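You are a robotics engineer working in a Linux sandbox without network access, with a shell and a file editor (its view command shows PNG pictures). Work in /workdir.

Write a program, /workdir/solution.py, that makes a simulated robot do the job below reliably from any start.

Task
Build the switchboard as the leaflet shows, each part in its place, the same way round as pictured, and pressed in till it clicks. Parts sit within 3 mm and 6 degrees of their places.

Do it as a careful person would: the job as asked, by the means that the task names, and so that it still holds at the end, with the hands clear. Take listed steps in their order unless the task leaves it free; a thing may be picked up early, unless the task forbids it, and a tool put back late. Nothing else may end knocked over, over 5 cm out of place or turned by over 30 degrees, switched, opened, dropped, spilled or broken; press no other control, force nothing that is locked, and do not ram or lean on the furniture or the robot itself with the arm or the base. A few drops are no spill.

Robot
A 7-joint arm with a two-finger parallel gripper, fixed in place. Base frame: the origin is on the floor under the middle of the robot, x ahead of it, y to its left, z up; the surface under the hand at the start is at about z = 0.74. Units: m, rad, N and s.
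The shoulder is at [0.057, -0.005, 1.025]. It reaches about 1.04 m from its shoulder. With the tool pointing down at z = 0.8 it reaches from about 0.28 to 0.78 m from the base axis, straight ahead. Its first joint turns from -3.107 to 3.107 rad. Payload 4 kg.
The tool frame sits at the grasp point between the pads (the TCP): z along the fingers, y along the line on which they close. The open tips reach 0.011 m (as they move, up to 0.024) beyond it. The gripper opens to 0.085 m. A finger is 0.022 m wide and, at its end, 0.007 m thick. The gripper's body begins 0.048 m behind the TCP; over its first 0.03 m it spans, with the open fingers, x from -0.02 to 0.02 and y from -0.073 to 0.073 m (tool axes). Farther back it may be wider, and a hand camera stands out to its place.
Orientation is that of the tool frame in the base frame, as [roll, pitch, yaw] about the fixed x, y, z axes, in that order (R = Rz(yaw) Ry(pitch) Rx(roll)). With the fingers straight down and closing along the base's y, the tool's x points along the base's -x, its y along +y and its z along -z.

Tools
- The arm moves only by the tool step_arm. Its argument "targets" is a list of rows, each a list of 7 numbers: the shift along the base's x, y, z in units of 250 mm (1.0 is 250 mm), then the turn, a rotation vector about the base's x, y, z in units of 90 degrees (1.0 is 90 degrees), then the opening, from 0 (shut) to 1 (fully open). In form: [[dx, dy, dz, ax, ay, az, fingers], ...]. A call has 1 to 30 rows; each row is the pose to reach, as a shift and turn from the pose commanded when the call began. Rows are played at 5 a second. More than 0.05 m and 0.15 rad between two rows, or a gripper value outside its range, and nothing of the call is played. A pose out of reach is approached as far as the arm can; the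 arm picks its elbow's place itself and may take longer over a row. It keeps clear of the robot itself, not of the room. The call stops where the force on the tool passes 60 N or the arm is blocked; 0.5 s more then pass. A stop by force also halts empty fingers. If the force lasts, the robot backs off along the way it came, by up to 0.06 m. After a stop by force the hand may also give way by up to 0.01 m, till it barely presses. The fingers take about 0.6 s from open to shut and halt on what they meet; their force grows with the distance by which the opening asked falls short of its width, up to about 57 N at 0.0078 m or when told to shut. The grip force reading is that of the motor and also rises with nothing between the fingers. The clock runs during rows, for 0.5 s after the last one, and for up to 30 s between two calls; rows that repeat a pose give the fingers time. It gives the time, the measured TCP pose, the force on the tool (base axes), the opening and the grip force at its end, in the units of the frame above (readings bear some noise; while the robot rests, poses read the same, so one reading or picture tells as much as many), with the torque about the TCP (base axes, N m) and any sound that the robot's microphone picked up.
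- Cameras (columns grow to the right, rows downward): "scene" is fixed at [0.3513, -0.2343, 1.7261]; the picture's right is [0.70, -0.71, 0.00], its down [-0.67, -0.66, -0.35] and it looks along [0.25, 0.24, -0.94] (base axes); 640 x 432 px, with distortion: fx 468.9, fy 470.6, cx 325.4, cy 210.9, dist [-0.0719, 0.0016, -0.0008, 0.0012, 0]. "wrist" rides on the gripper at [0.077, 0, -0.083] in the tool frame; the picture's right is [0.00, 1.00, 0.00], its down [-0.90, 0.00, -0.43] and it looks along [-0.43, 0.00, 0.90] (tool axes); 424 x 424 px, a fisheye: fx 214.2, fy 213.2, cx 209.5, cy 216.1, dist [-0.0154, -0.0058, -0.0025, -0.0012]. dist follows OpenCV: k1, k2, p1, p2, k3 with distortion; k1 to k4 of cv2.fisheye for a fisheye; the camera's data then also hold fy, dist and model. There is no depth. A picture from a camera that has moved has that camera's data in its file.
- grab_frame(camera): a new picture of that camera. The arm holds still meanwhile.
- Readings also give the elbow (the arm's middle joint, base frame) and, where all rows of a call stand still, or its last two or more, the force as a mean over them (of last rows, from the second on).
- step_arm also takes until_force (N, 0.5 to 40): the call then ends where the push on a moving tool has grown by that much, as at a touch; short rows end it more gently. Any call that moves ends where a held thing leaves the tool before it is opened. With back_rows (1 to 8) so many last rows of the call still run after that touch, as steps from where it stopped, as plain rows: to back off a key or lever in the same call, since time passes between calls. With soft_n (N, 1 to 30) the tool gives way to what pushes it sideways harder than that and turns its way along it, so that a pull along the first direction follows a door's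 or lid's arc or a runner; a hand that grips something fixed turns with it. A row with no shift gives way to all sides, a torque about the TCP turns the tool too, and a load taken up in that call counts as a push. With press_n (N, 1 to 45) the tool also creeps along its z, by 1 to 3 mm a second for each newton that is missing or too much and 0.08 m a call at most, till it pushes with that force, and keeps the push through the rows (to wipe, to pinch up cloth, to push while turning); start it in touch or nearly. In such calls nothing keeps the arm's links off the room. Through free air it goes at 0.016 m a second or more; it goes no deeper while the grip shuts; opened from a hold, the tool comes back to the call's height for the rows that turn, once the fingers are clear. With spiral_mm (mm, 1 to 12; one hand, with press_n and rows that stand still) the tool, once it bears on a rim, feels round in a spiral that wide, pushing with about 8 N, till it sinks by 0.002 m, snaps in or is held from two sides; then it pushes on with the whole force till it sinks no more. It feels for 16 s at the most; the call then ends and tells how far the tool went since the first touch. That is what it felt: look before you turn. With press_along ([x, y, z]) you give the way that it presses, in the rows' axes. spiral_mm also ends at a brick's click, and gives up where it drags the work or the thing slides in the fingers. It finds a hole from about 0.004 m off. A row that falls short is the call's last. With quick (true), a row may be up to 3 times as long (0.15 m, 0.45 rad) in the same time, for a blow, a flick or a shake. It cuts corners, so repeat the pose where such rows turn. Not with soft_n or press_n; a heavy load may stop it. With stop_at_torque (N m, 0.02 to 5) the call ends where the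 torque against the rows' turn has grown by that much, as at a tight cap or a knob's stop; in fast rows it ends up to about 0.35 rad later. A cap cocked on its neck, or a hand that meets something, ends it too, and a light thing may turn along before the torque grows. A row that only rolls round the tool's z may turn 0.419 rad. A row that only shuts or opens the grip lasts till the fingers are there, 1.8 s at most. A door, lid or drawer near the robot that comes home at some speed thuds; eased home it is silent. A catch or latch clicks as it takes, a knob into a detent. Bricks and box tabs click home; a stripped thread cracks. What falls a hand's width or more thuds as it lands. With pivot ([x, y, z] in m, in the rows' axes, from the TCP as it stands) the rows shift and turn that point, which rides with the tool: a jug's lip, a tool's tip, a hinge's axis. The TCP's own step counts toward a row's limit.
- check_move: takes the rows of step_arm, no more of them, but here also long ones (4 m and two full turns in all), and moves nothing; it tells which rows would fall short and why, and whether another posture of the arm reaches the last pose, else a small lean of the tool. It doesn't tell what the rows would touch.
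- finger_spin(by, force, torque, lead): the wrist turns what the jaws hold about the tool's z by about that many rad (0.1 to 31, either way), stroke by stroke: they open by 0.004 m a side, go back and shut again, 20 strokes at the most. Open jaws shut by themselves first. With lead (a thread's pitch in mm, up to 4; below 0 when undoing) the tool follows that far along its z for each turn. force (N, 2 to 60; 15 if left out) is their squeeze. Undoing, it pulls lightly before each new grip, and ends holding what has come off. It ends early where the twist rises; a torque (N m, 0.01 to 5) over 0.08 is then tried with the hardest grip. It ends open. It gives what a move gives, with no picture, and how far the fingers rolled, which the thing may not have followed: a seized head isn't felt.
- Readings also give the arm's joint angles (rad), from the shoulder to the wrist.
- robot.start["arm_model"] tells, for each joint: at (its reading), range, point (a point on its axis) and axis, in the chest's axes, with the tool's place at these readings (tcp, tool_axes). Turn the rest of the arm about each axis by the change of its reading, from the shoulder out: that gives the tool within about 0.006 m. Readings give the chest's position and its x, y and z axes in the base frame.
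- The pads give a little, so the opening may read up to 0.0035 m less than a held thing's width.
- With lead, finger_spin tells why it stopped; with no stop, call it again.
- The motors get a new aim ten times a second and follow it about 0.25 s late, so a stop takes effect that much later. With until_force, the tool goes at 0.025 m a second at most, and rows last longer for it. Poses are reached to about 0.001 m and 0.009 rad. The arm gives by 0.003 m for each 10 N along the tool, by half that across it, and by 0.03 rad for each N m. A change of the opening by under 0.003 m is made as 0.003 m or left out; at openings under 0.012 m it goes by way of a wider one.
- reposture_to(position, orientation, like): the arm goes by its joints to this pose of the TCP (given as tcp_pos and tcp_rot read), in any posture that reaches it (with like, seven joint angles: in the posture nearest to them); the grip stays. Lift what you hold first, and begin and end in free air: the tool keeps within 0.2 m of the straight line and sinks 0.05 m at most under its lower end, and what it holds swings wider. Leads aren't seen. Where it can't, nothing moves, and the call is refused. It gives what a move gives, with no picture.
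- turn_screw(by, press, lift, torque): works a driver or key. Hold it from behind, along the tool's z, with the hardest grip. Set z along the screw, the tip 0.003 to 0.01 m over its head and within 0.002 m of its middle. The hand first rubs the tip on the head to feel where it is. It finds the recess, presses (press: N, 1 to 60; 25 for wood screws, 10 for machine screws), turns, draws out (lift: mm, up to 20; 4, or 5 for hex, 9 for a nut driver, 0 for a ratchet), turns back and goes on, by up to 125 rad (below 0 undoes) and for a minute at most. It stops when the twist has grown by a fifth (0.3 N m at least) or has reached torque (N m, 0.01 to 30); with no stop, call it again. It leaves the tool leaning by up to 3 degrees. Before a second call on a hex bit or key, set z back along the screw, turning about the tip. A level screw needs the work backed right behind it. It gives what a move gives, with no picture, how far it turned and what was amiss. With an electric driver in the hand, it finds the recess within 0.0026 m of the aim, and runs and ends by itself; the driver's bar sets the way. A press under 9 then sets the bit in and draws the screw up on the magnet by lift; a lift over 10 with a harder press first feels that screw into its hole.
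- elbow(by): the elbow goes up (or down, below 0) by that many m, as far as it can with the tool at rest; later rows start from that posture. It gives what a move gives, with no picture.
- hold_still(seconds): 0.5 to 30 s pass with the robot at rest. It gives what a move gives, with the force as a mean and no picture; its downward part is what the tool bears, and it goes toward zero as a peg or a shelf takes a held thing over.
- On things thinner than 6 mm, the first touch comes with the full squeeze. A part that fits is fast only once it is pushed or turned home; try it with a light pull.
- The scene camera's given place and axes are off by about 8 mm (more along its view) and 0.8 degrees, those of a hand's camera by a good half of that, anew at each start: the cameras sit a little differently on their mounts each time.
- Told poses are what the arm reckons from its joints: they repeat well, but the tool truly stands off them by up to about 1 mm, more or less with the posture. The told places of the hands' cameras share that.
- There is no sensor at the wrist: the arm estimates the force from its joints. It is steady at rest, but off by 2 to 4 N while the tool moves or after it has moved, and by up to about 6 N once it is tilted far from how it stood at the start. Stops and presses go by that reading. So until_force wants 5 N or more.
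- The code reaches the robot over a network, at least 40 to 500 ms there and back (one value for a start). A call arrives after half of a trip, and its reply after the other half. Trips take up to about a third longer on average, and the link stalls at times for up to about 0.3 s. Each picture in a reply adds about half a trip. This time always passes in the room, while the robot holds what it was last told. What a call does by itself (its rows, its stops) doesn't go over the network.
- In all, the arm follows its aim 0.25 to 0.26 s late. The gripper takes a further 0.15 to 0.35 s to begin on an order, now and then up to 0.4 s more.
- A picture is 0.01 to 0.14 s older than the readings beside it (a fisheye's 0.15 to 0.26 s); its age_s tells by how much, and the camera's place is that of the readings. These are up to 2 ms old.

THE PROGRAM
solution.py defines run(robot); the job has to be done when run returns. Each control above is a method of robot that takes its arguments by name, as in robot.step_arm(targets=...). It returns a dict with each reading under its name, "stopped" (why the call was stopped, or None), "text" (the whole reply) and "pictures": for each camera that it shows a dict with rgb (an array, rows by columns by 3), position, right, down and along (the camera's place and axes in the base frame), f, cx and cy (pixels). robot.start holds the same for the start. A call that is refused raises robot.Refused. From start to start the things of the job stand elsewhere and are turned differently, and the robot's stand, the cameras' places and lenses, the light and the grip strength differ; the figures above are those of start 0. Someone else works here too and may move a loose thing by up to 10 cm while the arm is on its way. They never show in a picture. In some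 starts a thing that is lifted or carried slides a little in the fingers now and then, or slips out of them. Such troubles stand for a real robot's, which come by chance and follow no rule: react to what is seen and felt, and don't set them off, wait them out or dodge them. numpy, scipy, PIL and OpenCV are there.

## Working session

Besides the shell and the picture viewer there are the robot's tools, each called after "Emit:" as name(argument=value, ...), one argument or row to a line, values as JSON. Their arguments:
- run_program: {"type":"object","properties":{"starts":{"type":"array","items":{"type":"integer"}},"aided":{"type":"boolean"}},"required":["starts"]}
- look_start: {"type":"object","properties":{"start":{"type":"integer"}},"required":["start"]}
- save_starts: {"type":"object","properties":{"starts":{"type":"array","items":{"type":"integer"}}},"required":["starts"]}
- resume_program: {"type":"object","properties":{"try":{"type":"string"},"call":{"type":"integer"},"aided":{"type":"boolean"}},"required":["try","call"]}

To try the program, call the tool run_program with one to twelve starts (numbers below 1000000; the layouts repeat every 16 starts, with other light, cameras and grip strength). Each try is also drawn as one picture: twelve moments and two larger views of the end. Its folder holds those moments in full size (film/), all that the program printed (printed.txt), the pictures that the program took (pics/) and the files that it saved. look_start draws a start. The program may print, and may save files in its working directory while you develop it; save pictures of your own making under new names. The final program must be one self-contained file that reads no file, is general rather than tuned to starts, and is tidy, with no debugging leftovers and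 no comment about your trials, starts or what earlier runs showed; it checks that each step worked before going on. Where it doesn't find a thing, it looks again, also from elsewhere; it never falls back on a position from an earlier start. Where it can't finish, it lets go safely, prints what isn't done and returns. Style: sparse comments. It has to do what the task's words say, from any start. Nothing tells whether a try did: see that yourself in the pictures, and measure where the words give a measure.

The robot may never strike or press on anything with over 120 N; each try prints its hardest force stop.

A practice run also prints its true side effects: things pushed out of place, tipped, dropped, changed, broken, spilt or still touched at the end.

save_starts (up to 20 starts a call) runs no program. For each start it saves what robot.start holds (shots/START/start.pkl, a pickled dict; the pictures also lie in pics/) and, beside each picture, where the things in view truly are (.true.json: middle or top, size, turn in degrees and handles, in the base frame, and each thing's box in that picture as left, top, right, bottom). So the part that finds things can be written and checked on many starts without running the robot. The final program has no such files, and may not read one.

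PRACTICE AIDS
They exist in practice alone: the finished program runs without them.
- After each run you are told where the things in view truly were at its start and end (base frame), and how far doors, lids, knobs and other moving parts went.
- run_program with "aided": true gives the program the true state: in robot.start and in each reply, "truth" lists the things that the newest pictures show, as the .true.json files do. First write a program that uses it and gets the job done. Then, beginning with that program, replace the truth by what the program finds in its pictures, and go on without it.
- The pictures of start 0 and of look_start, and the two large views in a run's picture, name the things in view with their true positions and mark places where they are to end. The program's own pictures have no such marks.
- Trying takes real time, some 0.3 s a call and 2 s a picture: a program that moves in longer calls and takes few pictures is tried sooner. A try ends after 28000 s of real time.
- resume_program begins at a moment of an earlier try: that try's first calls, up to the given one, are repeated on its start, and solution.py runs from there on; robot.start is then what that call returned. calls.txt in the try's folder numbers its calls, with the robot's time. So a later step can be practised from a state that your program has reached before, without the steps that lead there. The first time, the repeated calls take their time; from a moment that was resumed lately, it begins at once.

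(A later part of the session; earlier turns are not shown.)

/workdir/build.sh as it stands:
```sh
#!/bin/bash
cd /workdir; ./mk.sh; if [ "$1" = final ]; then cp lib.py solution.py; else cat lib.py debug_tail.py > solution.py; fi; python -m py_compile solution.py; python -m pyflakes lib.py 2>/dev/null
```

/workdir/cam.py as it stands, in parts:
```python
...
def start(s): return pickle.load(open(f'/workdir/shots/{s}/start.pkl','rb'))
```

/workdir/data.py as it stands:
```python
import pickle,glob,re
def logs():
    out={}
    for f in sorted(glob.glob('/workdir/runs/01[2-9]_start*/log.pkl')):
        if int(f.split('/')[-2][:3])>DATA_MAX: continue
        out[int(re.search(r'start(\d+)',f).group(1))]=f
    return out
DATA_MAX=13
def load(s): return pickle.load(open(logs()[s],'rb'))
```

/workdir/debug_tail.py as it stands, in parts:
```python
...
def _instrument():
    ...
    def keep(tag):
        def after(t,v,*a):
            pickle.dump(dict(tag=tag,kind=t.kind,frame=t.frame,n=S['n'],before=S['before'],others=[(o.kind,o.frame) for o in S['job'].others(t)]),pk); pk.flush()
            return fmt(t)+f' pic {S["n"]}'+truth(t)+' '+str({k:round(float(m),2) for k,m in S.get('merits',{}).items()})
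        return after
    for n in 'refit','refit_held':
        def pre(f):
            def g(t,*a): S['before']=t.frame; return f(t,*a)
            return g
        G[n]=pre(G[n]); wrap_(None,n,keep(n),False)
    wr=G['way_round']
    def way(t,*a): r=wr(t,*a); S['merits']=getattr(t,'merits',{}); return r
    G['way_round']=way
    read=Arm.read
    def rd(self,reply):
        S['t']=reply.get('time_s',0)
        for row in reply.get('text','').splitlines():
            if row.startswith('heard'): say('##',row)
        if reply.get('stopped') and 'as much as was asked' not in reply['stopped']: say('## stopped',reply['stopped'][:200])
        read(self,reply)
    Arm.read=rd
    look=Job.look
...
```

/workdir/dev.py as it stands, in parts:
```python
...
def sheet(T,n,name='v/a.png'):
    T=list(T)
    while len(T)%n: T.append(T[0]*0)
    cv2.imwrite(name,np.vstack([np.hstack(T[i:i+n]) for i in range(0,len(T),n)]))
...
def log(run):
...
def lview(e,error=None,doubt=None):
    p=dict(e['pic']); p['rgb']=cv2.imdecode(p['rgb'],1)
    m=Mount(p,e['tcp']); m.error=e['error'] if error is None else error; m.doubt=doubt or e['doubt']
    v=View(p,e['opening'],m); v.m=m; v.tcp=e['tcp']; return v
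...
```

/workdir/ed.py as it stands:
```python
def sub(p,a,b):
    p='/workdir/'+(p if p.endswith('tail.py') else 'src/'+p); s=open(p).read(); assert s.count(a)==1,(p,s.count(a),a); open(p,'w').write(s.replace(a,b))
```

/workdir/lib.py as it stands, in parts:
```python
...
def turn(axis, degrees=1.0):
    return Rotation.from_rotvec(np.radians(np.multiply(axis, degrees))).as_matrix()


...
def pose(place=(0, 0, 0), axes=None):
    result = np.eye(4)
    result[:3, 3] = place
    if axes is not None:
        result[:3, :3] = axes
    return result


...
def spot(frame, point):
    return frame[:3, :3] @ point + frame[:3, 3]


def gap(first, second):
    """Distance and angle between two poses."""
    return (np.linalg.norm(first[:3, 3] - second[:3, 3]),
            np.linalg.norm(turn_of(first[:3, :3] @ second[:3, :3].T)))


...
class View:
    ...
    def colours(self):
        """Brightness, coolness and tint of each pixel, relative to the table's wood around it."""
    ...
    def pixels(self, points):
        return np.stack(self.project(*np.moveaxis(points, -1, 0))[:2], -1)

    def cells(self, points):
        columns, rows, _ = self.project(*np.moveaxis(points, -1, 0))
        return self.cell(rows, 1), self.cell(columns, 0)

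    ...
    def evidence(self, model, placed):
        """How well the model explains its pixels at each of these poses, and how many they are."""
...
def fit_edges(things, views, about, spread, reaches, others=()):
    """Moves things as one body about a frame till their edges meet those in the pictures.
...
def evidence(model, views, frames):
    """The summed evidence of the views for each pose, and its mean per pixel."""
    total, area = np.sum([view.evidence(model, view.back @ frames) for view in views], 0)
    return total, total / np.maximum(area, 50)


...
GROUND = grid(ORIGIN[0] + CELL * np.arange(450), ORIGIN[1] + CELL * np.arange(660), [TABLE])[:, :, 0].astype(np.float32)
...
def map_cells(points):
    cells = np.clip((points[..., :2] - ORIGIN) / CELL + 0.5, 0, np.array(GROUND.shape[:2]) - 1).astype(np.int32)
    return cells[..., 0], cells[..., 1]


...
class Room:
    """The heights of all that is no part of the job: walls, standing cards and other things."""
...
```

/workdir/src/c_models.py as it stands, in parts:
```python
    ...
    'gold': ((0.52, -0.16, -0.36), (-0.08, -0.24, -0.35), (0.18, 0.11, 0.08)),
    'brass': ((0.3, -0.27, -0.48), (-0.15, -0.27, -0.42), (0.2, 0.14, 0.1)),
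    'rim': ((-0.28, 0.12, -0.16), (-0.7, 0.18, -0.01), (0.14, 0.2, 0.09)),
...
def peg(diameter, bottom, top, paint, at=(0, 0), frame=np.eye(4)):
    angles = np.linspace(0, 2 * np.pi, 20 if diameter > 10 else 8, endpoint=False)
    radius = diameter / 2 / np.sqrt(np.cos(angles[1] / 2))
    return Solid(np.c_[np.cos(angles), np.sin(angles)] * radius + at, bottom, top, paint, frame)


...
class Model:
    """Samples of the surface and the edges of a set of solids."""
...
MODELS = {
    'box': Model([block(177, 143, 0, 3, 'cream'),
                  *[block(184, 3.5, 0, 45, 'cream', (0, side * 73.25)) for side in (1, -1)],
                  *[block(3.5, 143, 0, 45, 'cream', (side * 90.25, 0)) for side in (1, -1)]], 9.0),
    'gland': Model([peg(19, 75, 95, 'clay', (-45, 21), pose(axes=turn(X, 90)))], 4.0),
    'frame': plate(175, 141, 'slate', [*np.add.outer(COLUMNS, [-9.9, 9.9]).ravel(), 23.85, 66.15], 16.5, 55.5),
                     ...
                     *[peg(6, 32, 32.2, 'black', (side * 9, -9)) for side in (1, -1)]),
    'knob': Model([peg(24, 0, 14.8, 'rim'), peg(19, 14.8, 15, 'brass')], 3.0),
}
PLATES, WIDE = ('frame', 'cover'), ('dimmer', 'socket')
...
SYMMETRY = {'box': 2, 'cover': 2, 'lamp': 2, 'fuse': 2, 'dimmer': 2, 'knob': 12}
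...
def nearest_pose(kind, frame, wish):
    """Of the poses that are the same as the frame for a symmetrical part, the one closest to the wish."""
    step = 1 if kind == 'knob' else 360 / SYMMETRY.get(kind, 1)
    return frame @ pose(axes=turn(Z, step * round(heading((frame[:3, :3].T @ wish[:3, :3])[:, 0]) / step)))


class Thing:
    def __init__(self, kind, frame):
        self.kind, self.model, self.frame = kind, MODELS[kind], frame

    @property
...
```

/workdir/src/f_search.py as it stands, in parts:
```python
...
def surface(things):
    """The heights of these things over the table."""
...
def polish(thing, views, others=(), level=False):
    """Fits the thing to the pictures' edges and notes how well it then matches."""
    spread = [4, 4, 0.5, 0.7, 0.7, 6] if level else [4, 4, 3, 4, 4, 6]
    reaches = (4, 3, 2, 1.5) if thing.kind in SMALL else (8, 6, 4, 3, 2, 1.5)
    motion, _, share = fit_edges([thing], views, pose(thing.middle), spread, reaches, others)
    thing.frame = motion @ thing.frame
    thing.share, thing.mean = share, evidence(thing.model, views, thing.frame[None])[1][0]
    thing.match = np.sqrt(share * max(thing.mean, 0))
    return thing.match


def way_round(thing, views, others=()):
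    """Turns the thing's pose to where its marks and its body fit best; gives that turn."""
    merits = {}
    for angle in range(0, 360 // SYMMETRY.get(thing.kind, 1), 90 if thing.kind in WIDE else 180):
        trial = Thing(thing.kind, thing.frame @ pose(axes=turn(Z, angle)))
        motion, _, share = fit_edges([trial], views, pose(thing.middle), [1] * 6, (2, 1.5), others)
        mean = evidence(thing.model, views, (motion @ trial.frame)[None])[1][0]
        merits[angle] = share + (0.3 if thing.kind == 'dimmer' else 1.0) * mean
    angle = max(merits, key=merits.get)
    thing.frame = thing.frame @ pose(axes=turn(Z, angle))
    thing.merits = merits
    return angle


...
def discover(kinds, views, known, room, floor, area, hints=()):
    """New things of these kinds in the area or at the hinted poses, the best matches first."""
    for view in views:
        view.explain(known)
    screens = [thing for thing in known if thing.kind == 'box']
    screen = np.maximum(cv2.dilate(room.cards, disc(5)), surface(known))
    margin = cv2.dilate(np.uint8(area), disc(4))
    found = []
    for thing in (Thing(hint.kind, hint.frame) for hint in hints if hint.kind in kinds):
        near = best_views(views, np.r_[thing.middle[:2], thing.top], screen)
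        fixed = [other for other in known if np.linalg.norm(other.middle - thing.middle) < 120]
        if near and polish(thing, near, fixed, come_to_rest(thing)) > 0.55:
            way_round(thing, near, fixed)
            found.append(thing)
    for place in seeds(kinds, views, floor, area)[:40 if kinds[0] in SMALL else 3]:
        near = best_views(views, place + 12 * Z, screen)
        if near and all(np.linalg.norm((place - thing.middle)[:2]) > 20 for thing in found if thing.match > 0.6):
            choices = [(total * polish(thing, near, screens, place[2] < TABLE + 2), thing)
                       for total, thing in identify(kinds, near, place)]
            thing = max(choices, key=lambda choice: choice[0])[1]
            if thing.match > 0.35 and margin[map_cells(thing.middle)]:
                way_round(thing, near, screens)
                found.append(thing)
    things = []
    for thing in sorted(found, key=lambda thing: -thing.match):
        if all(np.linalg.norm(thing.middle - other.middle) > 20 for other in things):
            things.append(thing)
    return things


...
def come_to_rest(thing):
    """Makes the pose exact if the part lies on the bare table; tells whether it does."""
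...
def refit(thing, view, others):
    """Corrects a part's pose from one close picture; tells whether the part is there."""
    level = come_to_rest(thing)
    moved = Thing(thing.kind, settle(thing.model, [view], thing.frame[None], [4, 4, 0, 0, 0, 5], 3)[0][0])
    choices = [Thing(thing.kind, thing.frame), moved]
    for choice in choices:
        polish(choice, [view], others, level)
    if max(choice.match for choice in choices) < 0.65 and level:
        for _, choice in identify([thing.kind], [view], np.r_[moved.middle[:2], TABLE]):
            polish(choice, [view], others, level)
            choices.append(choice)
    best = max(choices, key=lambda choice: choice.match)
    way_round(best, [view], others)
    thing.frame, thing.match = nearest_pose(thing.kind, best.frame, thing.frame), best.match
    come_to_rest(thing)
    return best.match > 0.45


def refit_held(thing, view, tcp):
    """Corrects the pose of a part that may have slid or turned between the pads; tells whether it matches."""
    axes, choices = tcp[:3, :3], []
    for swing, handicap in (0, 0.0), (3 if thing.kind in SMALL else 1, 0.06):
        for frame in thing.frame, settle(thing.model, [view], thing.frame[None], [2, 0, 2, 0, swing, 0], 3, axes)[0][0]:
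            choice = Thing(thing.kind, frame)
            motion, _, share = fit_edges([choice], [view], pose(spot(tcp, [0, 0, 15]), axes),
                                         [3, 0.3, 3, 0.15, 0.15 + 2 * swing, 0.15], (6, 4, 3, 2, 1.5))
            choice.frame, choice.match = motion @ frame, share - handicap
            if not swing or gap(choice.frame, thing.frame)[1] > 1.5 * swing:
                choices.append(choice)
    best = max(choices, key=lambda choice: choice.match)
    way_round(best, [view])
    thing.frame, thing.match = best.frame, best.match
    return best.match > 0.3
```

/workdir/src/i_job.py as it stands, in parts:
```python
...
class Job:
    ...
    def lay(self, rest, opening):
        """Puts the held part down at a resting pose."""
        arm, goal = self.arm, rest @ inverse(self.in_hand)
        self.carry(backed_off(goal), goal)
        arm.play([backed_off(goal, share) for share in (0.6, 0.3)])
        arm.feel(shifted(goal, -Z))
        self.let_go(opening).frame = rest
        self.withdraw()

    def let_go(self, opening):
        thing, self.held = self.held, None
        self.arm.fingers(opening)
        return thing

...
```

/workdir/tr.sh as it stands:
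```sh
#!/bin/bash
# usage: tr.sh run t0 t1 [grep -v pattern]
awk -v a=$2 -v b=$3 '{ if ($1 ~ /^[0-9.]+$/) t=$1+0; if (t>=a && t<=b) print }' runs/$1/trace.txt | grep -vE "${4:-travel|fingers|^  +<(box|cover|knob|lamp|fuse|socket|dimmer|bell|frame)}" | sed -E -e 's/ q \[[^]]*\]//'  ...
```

```bash
cd /workdir; ./tr.sh 017_start23 1235 1445 "fingers|^  +<(box|cover|lamp|fuse|socket|dimmer|bell|frame|switch)"; echo ....;  ./tr.sh 017_start34 985 1100 "fingers|^  +<(box|cover|lamp|fuse|knob|dimmer|bell|frame|switch)" | head -40
```

```text
1236.5 travel [418.2,132.4,846.5 y90 l-1,40] tcp [418.1,132.5,846.9 y90 l-1,40] F [1, 1, 0] w 44.4 clicks 0 
1239.6 feel [419.3,116.3,781.4 y90 l-1,40] -> False tcp [419.6,116.2,781.2 y89 l-1,40] F [2, 1, 1] w 44.4 clicks 0 
1242.7 choose switch [538.3,89.7,765.4 y-90] -> <switch [420, 104, 757.5] yaw 90 m 0.68> <grip y w44.3 o58.3 c0.0> [538.3,89.7,765.4 y-90] True 
1242.7 pick <switch [420, 104, 757.5] yaw 90 m 0.68> <grip y w44.3 o58.3 c0.0>
1250.8 travel [420,104,853 y-90] tcp [420,104.4,852.9 y-90] F [1, 0, 2] w 58 clicks 0 
1250.8 refit -> True <switch [419.6, 104, 757.5] yaw 89 m 0.74> pic 107 TRUE d [-0.6, 0, 0.5] yaw 89 tilt 0 {0: 1.57, 180: 1.1} 
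1255.3 feel [419.6,104,783 y-91] -> False tcp [418.9,103.7,782.5 y-91] F [1, 1, 1] w 58 clicks 0 
1255.3 refit -> True <switch [419.6, 103.7, 757.5] yaw 88 m 0.65> pic 108 TRUE d [-0.6, 0.3, 0.5] yaw 89 tilt 0 {0: 1.33, 180: 1.13} 
1260.1 insert [538.3,89.7,765.4 y-90] <grip y w44.3 o58.3 c0.0>
1268.1 travel [538.4,89.5,855.4 y91] tcp [538.8,89.2,855.2 y91] F [1, 1, 2] w 44.4 clicks 0 
1268.1 refit_held [538.8,89.2,855.2 y91] -> True <switch [538.4, 88.4, 830.9] yaw -90 m 0.71> pic 109 TRUE d [0.6, -0.4, -0.9] yaw -89 tilt 0 {0: 1.1, 180: 0.74} 
1268.1 aim [538.3,89.7,765.4 y-90] -> [537.5,88.7,766.7 y-90] [537.9,89.5,808.5 y91] hand <switch [538.4, 88.4, 830.9] yaw -90 m 0.71> tcp [538.8,89.2,855.2 y91] 
1272.7 feel [537.9,89.5,808.5 y91] -> True tcp [538.5,89.8,817.6 y91] F [2, 0, 0] w 44.4 clicks 0 TOUCH 
1275.8 press <switch [537.5, 88.7, 784.1] yaw -90 m 0.71>
1279.4 travel [537.5,88.7,854.6 y90] tcp [537.5,88.6,855 y90] F [1, 1, 1] w 0 clicks 0 
1282.5 feel [537.5,88.7,823.6 y90] -> True tcp [538.2,89,828.2 y90] F [3, 0, 2] w 0 clicks 0 TOUCH 
1285.2 ## heard: snap
1285.2 push 20 tcp [537.3,88.4,822 y90 l-1,-1] F [1, 0, 19] w 0 clicks 1 
1286.6 choose cover [574.3,100.8,785.4 y-90] -> <cover [462.3, -276.2, 753.7] yaw -91 m 0.64> <grip y w25.8 o38.8 c0.0> [574.3,100.8,785.4 y-90] True 
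1286.6 pick <cover [462.3, -276.2, 753.7] yaw -91 m 0.64> <grip y w25.8 o38.8 c0.0>
1292.1 travel [462,-321.2,847.2 y89] tcp [462.1,-321,846.7 y90] F [-1, 0, 2] w 38.8 clicks 0 
1292.1 refit -> True <cover [462.1, -276.3, 754.6] up[-0.01, 0, 1] yaw -91 m 0.54> pic 110 TRUE d [0.9, -0.7, -0.6] yaw -91 tilt 0 {0: 1.14} 
1296.7 feel [461.5,-321.4,777.9 y89] -> False tcp [461.5,-321.7,777.9 y89 l0,-1] F [0, 3, 2] w 38.8 clicks 0 
1296.7 refit -> True <cover [462.1, -276.5, 755] up[-0.01, 0, 1] yaw -91 m 0.71> pic 111 TRUE d [0.9, -0.5, -1] yaw -91 tilt 0 {0: 1.48} 
1300.6 insert [574.3,100.8,785.4 y-90] <grip y w25.8 o38.8 c0.0>
1304.2 travel [574.3,55.8,847.2 y90] tcp [574.6,55.9,847.4 y90] F [1, 1, 1] w 26 clicks 0 
1304.2 refit_held [574.6,55.9,847.4 y90] -> True <cover [574.2, 101, 824.2] yaw -90 m 0.84> pic 112 TRUE d [0.8, 0, -0.2] yaw -90 tilt 0 {0: 1.44} 
1304.2 aim [574.3,100.8,785.4 y-90] -> [574.3,101,785.5 y-91] [574.6,55.9,812.8 y90] hand <cover [574.2, 101, 824.2] yaw -90 m 0.84> tcp [574.6,55.9,847.4 y90] 
1308.5 feel [574.6,55.9,812.8 y90] -> True tcp [574.9,56,820.6 y90] F [0, 1, 3] w 26 clicks 0 TOUCH 
1311.5 press <cover [574.3, 101, 789.5] yaw -91 m 0.84>
1315.1 travel [574.3,101,847.9 y89] tcp [574.6,100.5,847.5 y89] F [1, 1, 3] w 0 clicks 0 
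1317.8 feel [574.3,101,816.9 y89] -> False tcp [573.9,100.4,818 y89] F [1, 0, 4] w 0 clicks 0 
1320.5 push 20 tcp [573.9,100.4,817.6 y89] F [0, 0, 20] w 0 clicks 0 
1323.1 ## heard: snap
1323.1 push 32 tcp [573.6,100.3,816.7 y89 l-1,-0] F [0, 0, 32] w 0 clicks 1 
1324.5 choose knob [610.2,55.7,797.4 y-90] -> <knob [741.7, -402.3, 747.5] yaw 110 m 0.68> <grip y w24 o38 c1.0> [420,104,740 y45] False 
1324.5 pick <knob [741.7, -402.3, 747.5] yaw 110 m 0.68> <grip y w24 o38 c1.0>
1336.6 travel [736.2,-386.8,838.3 y-70 l-0,-20] tcp [735.3,-386.7,838 y-71 l0,-20] F [1, 2, 1] w 38 clicks 0 
1336.6 refit -> True <knob [742.9, -402.6, 747.5] yaw 109 m 0.72> pic 113 TRUE d [-0.9, 0.6, -0.5] yaw -117 tilt 0 {0: 1.44} 
1341.1 feel [740.3,-395.1,769.8 y-71 l0,-20] -> False tcp [740.6,-395.1,769.7 y-71 l0,-20] F [3, 2, 3] w 38 clicks 0 
1341.1 refit -> True <knob [743.1, -403.6, 747.5] yaw 109 m 0.76> pic 114 TRUE d [-1.1, 1.6, -0.5] yaw -117 tilt 0 {0: 1.55} 
1345.1 lay [420,104,740 y45] 38.0
1350.2 travel [432,116.3,838.2 y-135 l0,-20] tcp [432.1,116.2,837.9 y-135 l0,-20] F [3, 2, 2] w 23.6 clicks 0 
1353.4 feel [426.1,110.2,768.7 y-135 l0,-20] -> False tcp [426.3,110.4,768.5 y-135 l-0,-20] F [1, 0, 2] w 23.6 clicks 0 
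1356.9 choose knob [610.2,55.7,797.4 y-90] -> <knob [420, 104, 747.5] yaw 45 m 0.76> <grip x w24 o38 c0.2> [610.2,55.7,797.4 y180] True 
1356.9 pick <knob [420, 104, 747.5] yaw 45 m 0.76> <grip x w24 o38 c0.2>
1361.6 travel [420,104,838.2 y-45] tcp [420.1,103.6,838.2 y-45] F [1, 0, 1] w 38 clicks 0 
1361.6 refit -> True <knob [422.9, 106.2, 747.5] yaw 45 m 0.86> pic 115 TRUE d [0.1, -0.2, -0.5] yaw 164 tilt 0 {0: 1.73} 
1366.1 feel [422.9,106.2,768.2 y-45] -> False tcp [422.5,106.1,767.5 y-45] F [3, 1, 4] w 38 clicks 0 
1366.1 refit -> True <knob [423.4, 106.4, 747.5] yaw 45 m 0.67> pic 116 TRUE d [-0.4, -0.4, -0.5] yaw 164 tilt 0 {0: 1.39} 
1370 insert [610.2,55.7,797.4 y180] <grip x w24 o38 c0.2>
1370.9 ## stopped stopped in row 1: the held thing left the tool; the commanded pose is now the measured one
1370.9 put_down 
1372.5 search 
1384.5 travel [664,-258.5,934.5 y126 l0,10] tcp [663.6,-258.5,934.8 y126 l0,10] F [2, 1, 2] w 84.4 clicks 0 
1387.8 travel [654.1,-98.1,934.5 y139 l-0,10] tcp [654.1,-97.8,934.7 y139 l-0,10] F [1, 1, 1] w 84.4 clicks 0 
1390.8 travel [645.8,59.4,934.5 y153 l0,10] tcp [645.9,59.1,934.8 y152 l0,10] F [2, 0, 1] w 84.4 clicks 0 
1393.9 travel [640.7,215.5,934.5 y166 l-0,10] tcp [640.9,215.5,934.5 y166 l0,10] F [0, 2, 0] w 84.4 clicks 0 
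1396.8 travel [618.2,372.5,934.5 y178 l0,10] tcp [618.1,372.5,934.4 y178 l-0,10] F [1, 2, 2] w 84.4 clicks 0 
1400.4 travel [378.9,372.5,934.5 y178 l0,10] tcp [378.6,372.7,933.7 y178 l0,10] F [2, 2, 0] w 84.4 clicks 0 
1403.7 travel [382,163.5,934.5 y162 l-0,10] tcp [381.8,163.2,934.7 y162 l-0,10] F [1, 2, 0] w 84.4 clicks 0 
1411.1 reposture [470,-22.6,1010 y147] tcp [470.1,-22.7,1010 y147] F [0, 0, 1] w 84.4 clicks 0 
1413.6 travel [391,-45.3,934.5 y143 l-0,10] tcp [390.4,-45.2,934.6 y143 l-0,10] F [1, 1, 3] w 84.4 clicks 0 
1416.9 travel [404,-258.5,934.5 y126 l0,10] tcp [403.7,-258.5,934.2 y126 l0,10] F [2, 1, 2] w 84.4 clicks 0 
1420.9 travel [574.5,17.3,935.9 y90 l0,-20] tcp [574.8,17.8,935.6 y90 l0,-20] F [1, 0, 2] w 84.4 clicks 0 
1424.9 travel [581.9,92.2,936.4 y130 l-0,25] tcp [581.5,92.1,936.5 y130 l0,25] F [2, 2, 1] w 84.4 clicks 0 
1428.7 travel [595.1,101,935.9 y180 l-0,20] tcp [595.2,101.1,935.8 y180 l0,20] F [-1, 2, 3] w 84.4 clicks 0 
1432.8 travel [619.5,155,934.5 y-130 l-0,-10] tcp [619.7,154.7,934.6 y-130 l-0,-10] F [0, 2, 2] w 84.4 clicks 0 
1436.7 travel [570.5,121.2,935.9 y-80 l-0,20] tcp [570.7,120.8,936.6 y-80 l0,20] F [1, 1, 1] w 84.4 clicks 0 
1440.5 travel [520.5,164.7,935.9 y-50 l0,-20] tcp [520.6,165.1,935.8 y-50 l-0,-20] F [2, 0, 1] w 84.4 clicks 0 
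1440.5 take_stock 
1440.5 choose !! Lost no knob was found
1440.5 put_down 
1440.5 search 
....
 988.5 feel [727.5,104,783 y97] -> False tcp [727.8,103.9,783 y97] F [2, 1, 0] w 58.3 clicks 0 
 988.5 refit -> True <socket [727.1, 104.1, 756.1] yaw -83 m 0.86> pic 101 TRUE d [-0.1, -0.1, -0.1] yaw -82 tilt 0 {0: 1.72, 90: 1.53, 180: 1.5, 270: 1.54} 
 992.9 ## stopped stopped in row 4: the held thing left the tool; the commanded pose is now the measured one
 992.9 put_down 
 994.6 search 
1001 travel [657.9,-163.4,934.5 y133 l0,10] tcp [657.7,-163.7,934.2 y134 l-0,10] F [-1, 0, -1] w 85.1 clicks 0 
1003.8 travel [650,-28.1,934.5 y145 l0,10] tcp [649.5,-28.3,934.7 y145 l-0,10] F [0, -1, -1] w 85.1 clicks 0 
1006.6 travel [643.8,105.4,934.5 y157 l0,10] tcp [643.4,105.2,934.4 y157 l0,10] F [-2, 0, 0] w 85.1 clicks 0 
1009.5 travel [640.1,238.5,934.5 y168 l0,10] tcp [640.1,238.9,934.1 y168 l0,10] F [2, 0, 0] w 85.1 clicks 0 
1012.3 travel [618,372.4,934.5 y178 l0,10] tcp [618.1,372.4,934.4 y178 l0,10] F [0, 0, -1] w 85.1 clicks 0 
1015.5 travel [378.8,372.4,934.5 y178 l0,10] tcp [378.8,372.3,934.7 y178 l-0,10] F [0, 0, -2] w 85.1 clicks 0 
1018.4 travel [381,194.1,934.5 y164 l-0,10] tcp [381.4,193.9,934.2 y164 l-0,10] F [-1, 0, 0] w 85.1 clicks 0 
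1021.4 travel [387.6,16.5,934.5 y149 l-0,10] tcp [387.2,16.4,934.5 y149 l-0,10] F [-1, 1, 0] w 85.1 clicks 0 
1024.4 travel [397.9,-163.4,934.5 y133 l0,10] tcp [397.7,-163.5,934 y134 l0,10] F [-1, 0, 0] w 85.1 clicks 0 
1028.2 travel [575.1,116.5,935.9 y90 l0,-20] tcp [575.8,116.8,936.3 y90 l0,-20] F [0, 1, 0] w 85.1 clicks 0 
1032.1 travel [582.4,191.4,936.4 y130 l-0,25] tcp [582.6,191.7,936.6 y130 l0,25] F [-1, 0, -1] w 85.1 clicks 0 
1035.7 travel [595.6,200.1,935.9 y180 l-0,20] tcp [595.5,199.8,935.5 y-180 l0,20] F [-1, 0, -1] w 85.1 clicks 0 
1039.4 travel [620.3,254.1,934.5 y-130 l-0,-10] tcp [620.4,254.2,934.5 y-130 l-0,-10] F [-1, 1, 1] w 85.1 clicks 0 
1043.2 travel [571.4,220.3,935.9 y-80 l-0,20] tcp [571.4,220.4,936.4 y-80 l0,20] F [0, 0, 0] w 85.1 clicks 0 
1046.8 travel [521.3,263.9,935.9 y-50 l0,-20] tcp [521.3,264.1,935.8 y-50 l-0,-20] F [0, -2, 0] w 85.1 clicks 0 
1046.8 take_stock 
 <socket [742.2, 130.3, 761.2] up[0, 0.99, 0.16] yaw 86 m 0.82> TRUE d [-0.2, 0.7, -0.2] yaw -94 tilt 80
1046.8 choose socket [539,155.1,765.2 y-90] -> <socket [742.2, 130.3, 761.2] up[0, 0.99, 0.16] yaw 86 m 0.82> <grip z w34 o48 c2.0> [405.9,204,760.6 y0 l-10,0] False 
1046.8 pick <socket [742.2, 130.3, 761.2] up[0, 0.99, 0.16] yaw 86 m 0.82> <grip z w34 o48 c2.0>
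1066.8 travel [729.5,105.1,835.7 y-90 l10,40] tcp [729.5,105.3,835.6 y-90 l10,40] F [1, 1, -2] w 48.1 clicks 0 
1066.8 refit -> True <socket [741.7, 130, 761.2] up[0, -0.99, 0.16] yaw -93 m 0.85> pic 117 TRUE d [0.3, 1, -0.2] yaw -94 tilt 80 {0: 1.73, 90: 1.66, 180: 1.73, 270: 1.66} 
1066.8 choose socket [539,155.1,765.2 y-90] -> <socket [741.7, 130, 761.2] up[0, -0.99, 0.16] yaw -93 m 0.85> <grip z w34 o48 c2.0> [405.9,204,760.6 y180 l10,0] False 
1066.8 pick <socket [741.7, 130, 761.2] up[0, -0.99, 0.16] yaw -93 m 0.85> <grip z w34 o48 c2.0>
1072 travel [728.7,102.8,838 y-90 l10,40] tcp [728.2,102.6,837.7 y-90 l10,40] F [1, 2, -1] w 48.1 clicks 0 
1072 refit -> True <socket [741.7, 130.2, 761.2] up[0, -0.99, 0.16] yaw -94 m 0.78> pic 118 TRUE d [0.3, 0.8, -0.2] yaw -94 tilt 80 {0: 1.78, 90: 1.61, 180: 1.78, 270: 1.61} 
1076.2 feel [739.5,118.5,775.3 y-90 l10,40] -> False tcp [739.7,117.9,775.4 y-90 l10,40] F [2, 2, -2] w 48.1 clicks 0 
1076.2 refit -> True <socket [741.6, 130.4, 761.2] up[0, -0.99, 0.16] yaw -94 m 0.89> pic 119 TRUE d [0.4, 0.6, -0.2] yaw -94 tilt 80 {0: 1.86, 90: 1.78, 180: 1.86, 270: 1.78} 
1080 lay [405.9,204,760.6 y180 l10,0] 48.0
1085 travel [417.3,237.3,835.1 y-92 l5,-50] tcp [417.3,237.3,835 y-92 l5,-50] F [-2, 1, 2] w 32 clicks 0 
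1087.9 feel [421.9,218.2,773.3 y-92 l5,-50] -> False tcp [421.3,218.2,774.1 y-92 l5,-50] F [-3, 1, 5] w 32 clicks 0 
1090.9 choose socket [539,155.1,765.2 y-90] -> <socket [422, 204, 761.8] up[1, 0, 0.07] yaw 180 m 0.89> <grip y w44.3 o58.3 c0.0> [422,204,740 y135] False 
1090.9 pick <socket [422, 204, 761.8] up[1, 0, 0.07] yaw 180 m 0.89> <grip y w44.3 o58.3 c0.0>
1099.5 travel [454.6,204,839.2 y-0 l0,36] tcp [454.3,204.4,839.3 y-0 l0,36] F [-1, 1, 3] w 58.3 clicks 0 
1099.5 refit -> True <socket [422.2, 204.1, 761.8] up[-1, 0, 0.07] yaw 0 m 0.69> pic 120 TRUE d [-0.2, -0.1, 0.2] yaw -180 tilt 85 {0: 1.84, 90: 1.81, 180: 1.84, 270: 1.81} 
1099.5 choose socket [539,155.1,765.2 y-90] -> <socket [422.2, 204.1, 761.8] up[-1, 0, 0.07] yaw 0 m 0.69> <grip y w44.3 o58.3 c0.0> [422,204,740 y-45] False 
```

```bash
cd /workdir; ls runs/017_start23 runs/017_start23/film; ls runs/017_start23/pics | tail -3; ls v | head -50
```

```text
runs/017_start23:
calls.txt
film
film.png
log.pkl
pics
printed.txt
solution.py
trace.txt

runs/017_start23/film:
00_0s.png
01_46s.png
02_114s.png
03_188s.png
04_268s.png
05_378s.png
06_524s.png
07_724s.png
08_945s.png
09_1165s.png
10_1362s.png
11_1560s.png
775_wrist.png
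777_wrist.json
777_wrist.png
a.png
b.png
c.png
g0.png
g1.png
g2.png
g3.png
o.png
s0.png
s1.png
s2.png
s3.png
```

View /workdir/runs/017_start23/film.png

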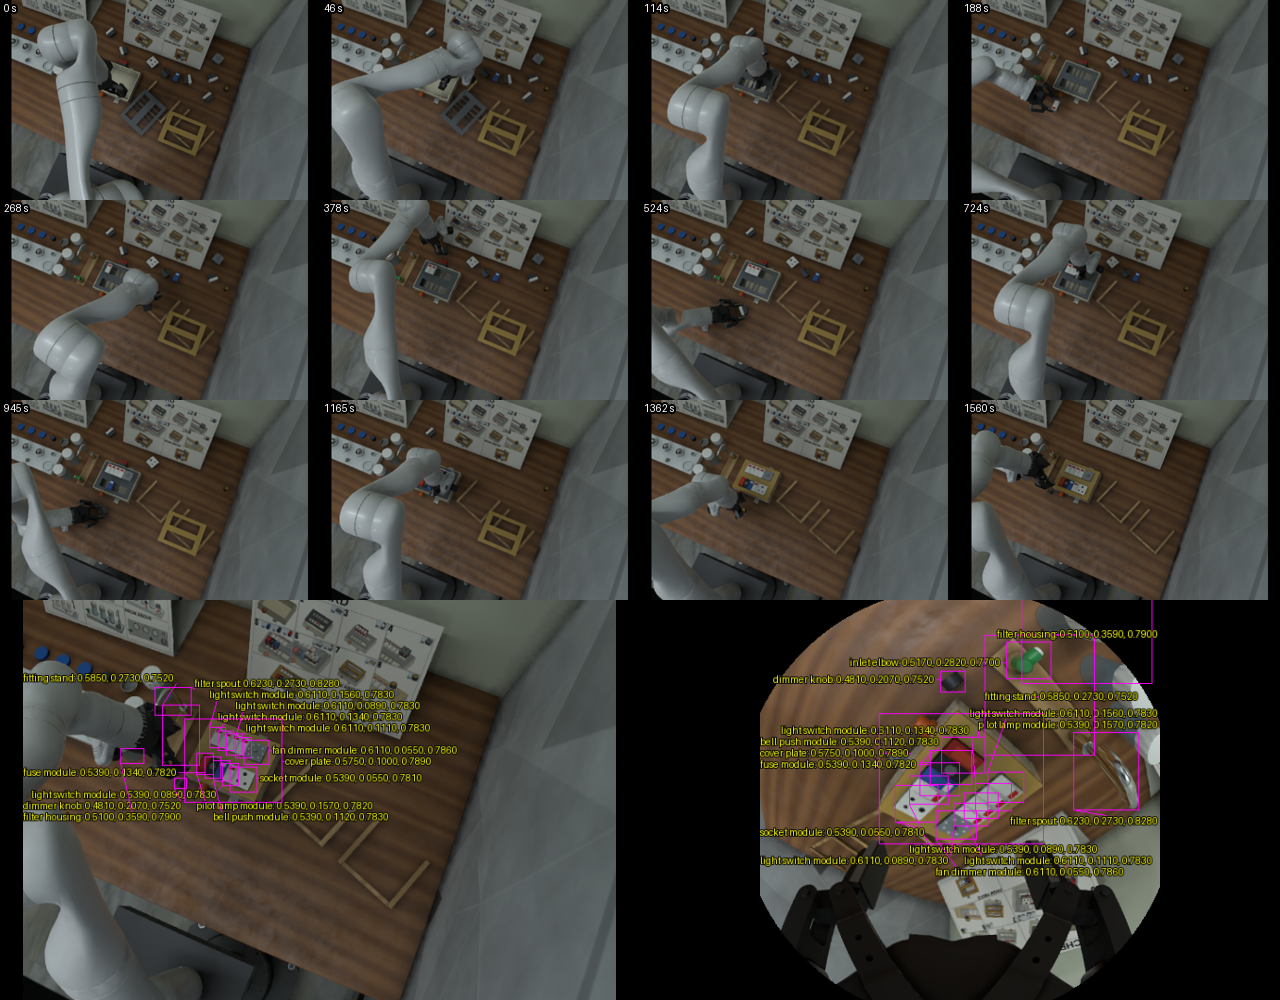

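```bash
cd /workdir; cat > t_k2.py <<'E'
from dev import *
P,R=log('017_start23')
T=[]
def crop(e,pt,half=30,f=5):
    v=lview(e); u=v.pixels(spot(v.back,np.array(pt,float))).round().astype(int)
    if not v.seen[v.cells(spot(v.back,np.array(pt,float)))]: return None
    im=cv2.copyMakeBorder(np.clip((v.rgb[...,::-1]/255.)**0.7*290,0,255).astype(np.uint8),half,half,half,half,0)[u[1]:u[1]+2*half,u[0]:u[0]+2*half]
    print(e['n'],v.colours()[u[1]-2:u[1]+3,u[0]-2:u[0]+3].mean((0,1)))
    return cv2.resize(im,(200,200),interpolation=cv2.INTER_CUBIC)
for n,pt in [(113,(742,-402,750)),(114,(742,-402,750)),(115,(423,106,750)),(116,(423,106,750))]+[(n,(481,207,752)) for n in range(117,132)]:
    c=crop(P[n],pt)
    if c is not None: T.append(c)
sheet(T,6)
E
python t_k2.py
```

```text
113 [ 0.17 -0.32 -0.56]
114 [ 0.1   0.05 -0.35]
115 [ 0.28 -0.41 -0.67]
116 [ 0.47 -0.43 -0.69]
120 [-0.67 -0.19 -0.27]
122 [-0.41  0.57 -0.05]
123 [-0.28  0.59 -0.03]
124 [-0.65  0.44  0.01]
126 [-0.54  0.2  -0.17]
128 [ 0.44  0.3  -0.09]
129 [-0.77 -0.3  -0.26]
130 [-0.48  0.43 -0.02]
131 [-0.14  0.65  0.  ]
```

View /workdir/v/a.png

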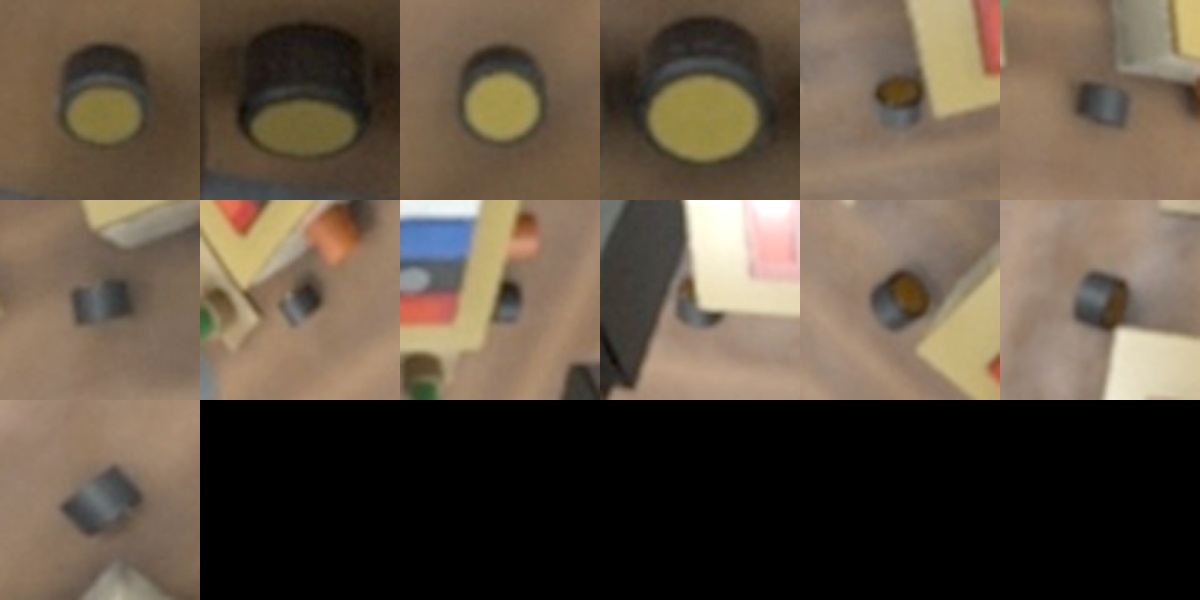

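```bash
cd /workdir; python - <<'E'
from ed import sub
sub('c_models.py',"Model([peg(24, 0, 14.8, 'rim'), peg(19, 14.8, 15, 'brass')], 3.0)","Model([peg(24, 0, 14.6, 'black'), peg(24, 14.6, 14.8, 'rim'), peg(19, 14.8, 15, 'brass')], 3.0)")
sub('c_models.py',"'brass': ((0.3, -0.27, -0.48), (-0.15, -0.27, -0.42), (0.2, 0.14, 0.1)),","'brass': ((0.3, -0.27, -0.5), (-0.45, -0.27, -0.35), (0.2, 0.14, 0.11)),")
sub('c_models.py',"""    def __init__(self, kind, frame):
        self.kind, self.model, self.frame = kind, MODELS[kind], frame
""","""    \"\"\"A part at a pose, how well that matched the pictures, and its lead over the other ways round.\"\"\"

    def __init__(self, kind, frame, lead=0.0):
        self.kind, self.model, self.frame = kind, MODELS[kind], frame
        self.match, self.lead = 0.0, lead
""")
sub('f_search.py',"""    thing.share, thing.mean = share, evidence(thing.model, views, thing.frame[None])[1][0]
    thing.match = np.sqrt(share * max(thing.mean, 0))
""","""    thing.match = np.sqrt(share * max(evidence(thing.model, views, thing.frame[None])[1][0], 0))
""")
sub('f_search.py',"""    \"\"\"Turns the thing's pose to where its marks and its body fit best; gives that turn.\"\"\"
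    merits = {}
    for angle in range(0, 360 // SYMMETRY.get(thing.kind, 1), 90 if thing.kind in WIDE else 180):
        trial = Thing(thing.kind, thing.frame @ pose(axes=turn(Z, angle)))
        motion, _, share = fit_edges([trial], views, pose(thing.middle), [1] * 6, (2, 1.5), others)
        mean = evidence(thing.model, views, (motion @ trial.frame)[None])[1][0]
        merits[angle] = share + (0.3 if thing.kind == 'dimmer' else 1.0) * mean
    angle = max(merits, key=merits.get)
    thing.frame = thing.frame @ pose(axes=turn(Z, angle))
    thing.merits = merits
    return angle
""","""    \"\"\"Turns the thing's pose to where its marks and its body fit best, earlier looks included.\"\"\"
    angles = range(0, 360 // SYMMETRY.get(thing.kind, 1), 90 if thing.kind in WIDE else 180)
    if len(angles) == 1:
        return
    frames, merits = [thing.frame @ pose(axes=turn(Z, angle)) for angle in angles], []
    for frame in frames:
        motion, _, share = fit_edges([Thing(thing.kind, frame)], views, pose(thing.middle), [1] * 6, (2, 1.5), others)
        mean = evidence(thing.model, views, (motion @ frame)[None])[1][0]
        merits.append(share + (0.3 if thing.kind == 'dimmer' else 1.0) * mean)
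    merits[0] += thing.lead
    thing.frame = frames[np.argmax(merits)]
    thing.lead = np.clip(max(merits) - sorted(merits)[-2], 0.02, 0.15)
""")
sub('f_search.py',"(Thing(hint.kind, hint.frame) for hint in hints if hint.kind in kinds)","(Thing(hint.kind, hint.frame, hint.lead) for hint in hints if hint.kind in kinds)")
sub('f_search.py',"""    way_round(best, [view], others)
    thing.frame, thing.match = nearest_pose(thing.kind, best.frame, thing.frame), best.match
    come_to_rest(thing)
""","""    before, thing.frame, thing.match = thing.frame, best.frame, best.match
    if gap(nearest_pose(thing.kind, best.frame, before), before)[1] > 30:
        thing.lead = 0.0
    if thing.frame[2, 2] > 0.5:
        way_round(thing, [view], others)
    thing.frame = nearest_pose(thing.kind, thing.frame, before)
    come_to_rest(thing)
""")
sub('f_search.py',"""    way_round(best, [view])
    thing.frame, thing.match = best.frame, best.match
""","""    thing.frame, thing.match = best.frame, best.match
    way_round(thing, [view])
""")
sub('i_job.py',"""        self.let_go(opening).frame = rest
""","""        thing = self.let_go(opening)
        if gap(thing.frame, rest)[1] > 1 and abs(thing.frame[2, 2] - rest[2, 2]) > 0.5:
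            thing.lead = 0.0
        thing.frame = rest
""".replace("gap(thing.frame, rest)[1] > 1 and ",""))
sub('debug_tail.py',"""+' '+str({k:round(float(m),2) for k,m in S.get('merits',{}).items()})""","""+f' lead {t.lead:.2f}'""")
sub('debug_tail.py',"""    wr=G['way_round']
    def way(t,*a): r=wr(t,*a); S['merits']=getattr(t,'merits',{}); return r
    G['way_round']=way
""","")
E
./mk.sh; cat >> dev.py <<'E'
def state(run,n,P=None,R=None,survey=None):
    """room and things as known just before picture n"""
    if P is None: P,R=log(run)
    err=P[max(P)]['error']; V=[lview(P[i],err,4) for i in range(16)]
    room=Room(V)
    r=[r for r in R if r['n']<=n][-1]
    things=[Thing(k,f) for k,f in r['others']]+[Thing(r['kind'],r['frame'])]
    if survey: V=[lview(P[i]) for i in survey]
    return room,things,V
E
cat > t_k3.py <<'E'
from dev import *
P,R=log('017_start23')
for sv in range(117,132),range(132,147),range(147,162):
    room,things,V=state('',116,P,R,sv); things=things[:-1]
    floor=surface(things); t0=time.time()
    f=discover(['knob'],V,things,room,floor,(room.low|(floor>0))&(GROUND[...,1]<520))
    print([(t.middle,t.frame[2,:3],round(t.match,2)) for t in f],time.time()-t0, room.low[map_cells(np.array([481,207.]))])
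E
python t_k3.py; cat tf.sh; sed -n 1,40p t_find.py
```

```text
[(array([479.93, 207.39, 751.97]), array([-1.  , -0.  ,  0.03]), np.float32(0.63)), (array([ 436.89, -460.31,  747.56]), array([ 0.,  0., -1.]), np.float32(0.39))] 1.9724817276000977 True
[(array([480.19, 207.45, 752.15]), array([-1.  , -0.  ,  0.01]), np.float32(0.63))] 1.645120620727539 True
[(array([480.36, 207.33, 752.06]), array([-1.  , -0.  ,  0.02]), np.float32(0.6))] 1.3390767574310303 True
export OMP_NUM_THREADS=1 OPENBLAS_NUM_THREADS=1; python t_find.py 16 42 17 19 27 34 37 > o1.txt & python t_find.py 23 25 29 36 38 40 44 47 > o2.txt; wait; cat o1.txt o2.txt
from dev import *
import sys
cal=pickle.load(open('cal.pkl','rb'))
for s in ([int(a) for a in sys.argv[1:]] or data.logs()):
    L,m,V=views(s,['far','near','calib','hub'],cal[s][0]); TR=truths(L)
    t0=time.time(); r=Room(V); flat=np.zeros_like(r.heights)
    area=r.low&(GROUND[...,1]<500)&(GROUND[...,0]>230)
    B=discover(['box'],V,[],r,flat,r.open); t1=time.time()
    known=[Thing('box',cal[s][1])]; out=[]
    for k in PLATES:
        F=discover([k],V,known,r,flat+8,r.open); out+=F; known+=F[:1]
    t2=time.time()
    out+=discover(SMALL,V,known,r,flat,area&(surface(known)==0))
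    msg=[]; hit=set()
    for t in out:
        d=[np.linalg.norm(np.array(u['centre'])*1e3-t.middle) for u in TR]; i=int(np.argmin(d)); u=TR[i]
        tilt=np.degrees(np.arccos(t.frame[2,2]))
        ok=d[i]<4 and KIND[u['name']]==t.kind and abs(tilt-u['tilt'])<4
        if ok and u['tilt']<45 and t.kind!='knob':
            ok=abs((heading(t.frame[:,0])-u['yaw']+45)%(360/SYMMETRY.get(t.kind,1))-45)<4
        if ok: hit.add(i); msg.append(f'{t.match*100:.0f}')
        else: msg.append(f'[{t.kind} {t.middle[:2].astype(int)} {t.share*100:.0f}/{t.mean*100:.0f} tilt {tilt:.0f} yaw {heading(t.frame[:,0]):.0f}'+(f' ~{u["name"]} {d[i]:.0f} {u["tilt"]} {u["yaw"]}]' if d[i]<30 else ']'))
    print(s,f't {t1-t0:.0f} {t2-t1:.0f} {time.time()-t2:.0f} box',[(round(float(b.match),2),round(float(np.linalg.norm(b.middle-known[0].middle)))) for b in B],' '.join(msg),'MISS',[(u['name'],u['centre']) for i,u in enumerate(TR) if i not in hit],flush=True)
```

```bash
cd /workdir; sed -i 's/{t.share\*100:.0f}\/{t.mean\*100:.0f}/{t.match*100:.0f}/' t_find.py; time ./tf.sh
```

```text
bash: ./tf.sh: Permission denied

real	0m0.000s
user	0m0.001s
sys	0m0.000s
```

```bash
cd /workdir; sed -n 410,420p runs/017_start19/trace.txt | cut -c1-250; cat t_none.py | head -40; python - <<'E'
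import pickle
d=pickle.load(open('shots/19/start.pkl','rb')); print(d.keys())
E
```

```text
 826.2  travel  [539.0,111.9,854.1 y90 l0,0]  -> None tcp [539.5,111.7,854.6 y90 l-0,0] F [0.0, -0.0, -1.0] w 0.0 clicks 0 q [0.2, 0.6, 0.0, 1.6, -0.0, 0.9, -1.8]  (0.0s)
 828.8  feel  [539.0,111.9,823.1 y90 l0,0] -> True tcp [539.1,111.4,828.7 y90 l-0,0] F [-0.0, -0.0, 2.0] w 0.0 clicks 0 q [0.2, 0.7, 0.0, 1.7, -0.0, 0.8, -1.8] stopped in row 1: the force on the tool changed by as much a (0.0s)
 831.2   ## heard: snap
 831.2  push  20  -> None tcp [538.7,111.6,822.5 y90 l-0,0] F [-2.0, -1.0, 19.0] w 0.0 clicks 1 q [0.3, 0.7, 0.0, 1.7, -0.0, 0.8, -1.8]  (0.0s)
 832.4 choose  fuse [539.2,134.4,765.4 y-90 l0,0] -> <fuse [720.2, 278.3, 750.6] up[-1.0, 0.0, 0.07] yaw -114 m 0.87> <grip y w44.3 o58.3 c0.0> [434.0,92.0,749.3 y135 l-10,0] False  (2.7s)
 832.4 pick  <fuse [720.2, 278.3, 750.6] up[-1.0, 0.0, 0.07] yaw -114 m 0.87> <grip y w44.3 o58.3 c0.0>
 836.8  fingers  58.3 -> None tcp [535.6,111.6,859.1 y90 l1,0] F [0.0, -1.0, -1.0] w 58.3 clicks 0 q [0.3, 0.6, 0.1, 1.6, -0.0, 0.9, -1.8]  (0.0s)
 836.8  travel !! Trouble no way there
 836.8 pick !! Trouble no way there
 836.8 put_down 
 836.8 search 
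from dev import *
import sys,cam
cal=pickle.load(open('cal.pkl','rb')); TH=pickle.load(open('things.pkl','rb'))
class R: pass
def snap(t):
    if t.kind in SMALL:
        A=attitudes(t.kind); i=np.argmax([a[2]@t.frame[2,:3] for a in A]); y=heading((t.frame[:3,:3]@A[i].T)[:,0]); t.frame=resting(t.kind,turn(Z,y)@A[i],np.r_[t.middle[:2],740]); t.att=i; t.yaw=y
import os
if not os.path.exists('rooms.pkl'):
    RM={}
    for s in data.logs():
        L,m,V=views(s,['far','near','calib','hub'],cal[s][0]); things=[Thing(*t) for t in TH[s]]
        for t in things: snap(t)
        room=Room(V); room.measure(V,things); del V; RM[s]=room
    pickle.dump(RM,open('rooms.pkl','wb'))
RM=pickle.load(open('rooms.pkl','rb'))
C={16:[(798,323),(866,-222)],42:[(624,315),(899,-206)],19:[(705,-420),(890,-300)],27:[(759,7)],34:[(664,126)],37:[(796,-191)],23:[(866,-313)],29:[(807,-407),(847,-312)],36:[(673,207),(876,-302)],38:[(884,-307),(877,-373)],40:[(869,-215)],47:[(690,301),(850,307)]}
T=[]
for s in C:
    things=[Thing(*t) for t in TH[s]]
    for t in things: snap(t)
    room=RM[s]; rob=R(); rob.start=cam.start(s); arm=Arm(rob); pilot=Pilot(arm); pilot.box=things[0].frame; P=Planner(pilot)
    for c in C[s]:
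        t=min(things,key=lambda t:np.linalg.norm(t.middle[:2]-c))
        ob=Obstacles(room,[o for o in things if o is not t],t); bare=Obstacles(room,things[:1],t)
        t0=time.time(); msg=''
        for o in ob,bare:
            pl=P.fetch(t,o)
            if pl:
                g=pl[0]; G=t.frame@g.tool; y,l=yaw_and_lean(G); msg+=f' cost {g.cost:.1f} yaw {y:.0f} lean {l.round()} w {g.width} z {G[2,3]:.0f} to {pl[1][:2,3].round()}'; break
            msg+=' NONE'
        print(s,t.kind,t.middle.round(),'att',t.att,'yaw',round(t.yaw),msg,round(time.time()-t0,1))
        h=np.maximum(room.heights,surface(things)); im=cv2.applyColorMap(np.uint8(np.sqrt(np.clip(h/200,0,1))*255),cv2.COLORMAP_VIRIDIS); i,j=map_cells(t.middle)
        im=cv2.copyMakeBorder(im,70,70,70,70,0)[i:i+140,j:j+140][::-1,::-1]; im=cv2.resize(im,(280,280),interpolation=cv2.INTER_NEAREST); cv2.putText(im,f'{s} {t.kind} {t.att}',(4,14),0,.5,(255,255,255)); T.append(im)
sheet(T,5)
dict_keys(['stopped', 'text', 'time_s', 'tcp_pos', 'tcp_rot', 'wrist_force', 'torque', 'grip_width', 'grasp_force', 'joint angles', 'elbow', 'chest position', 'chest axes', 'pictures', 'arm_model'])
```

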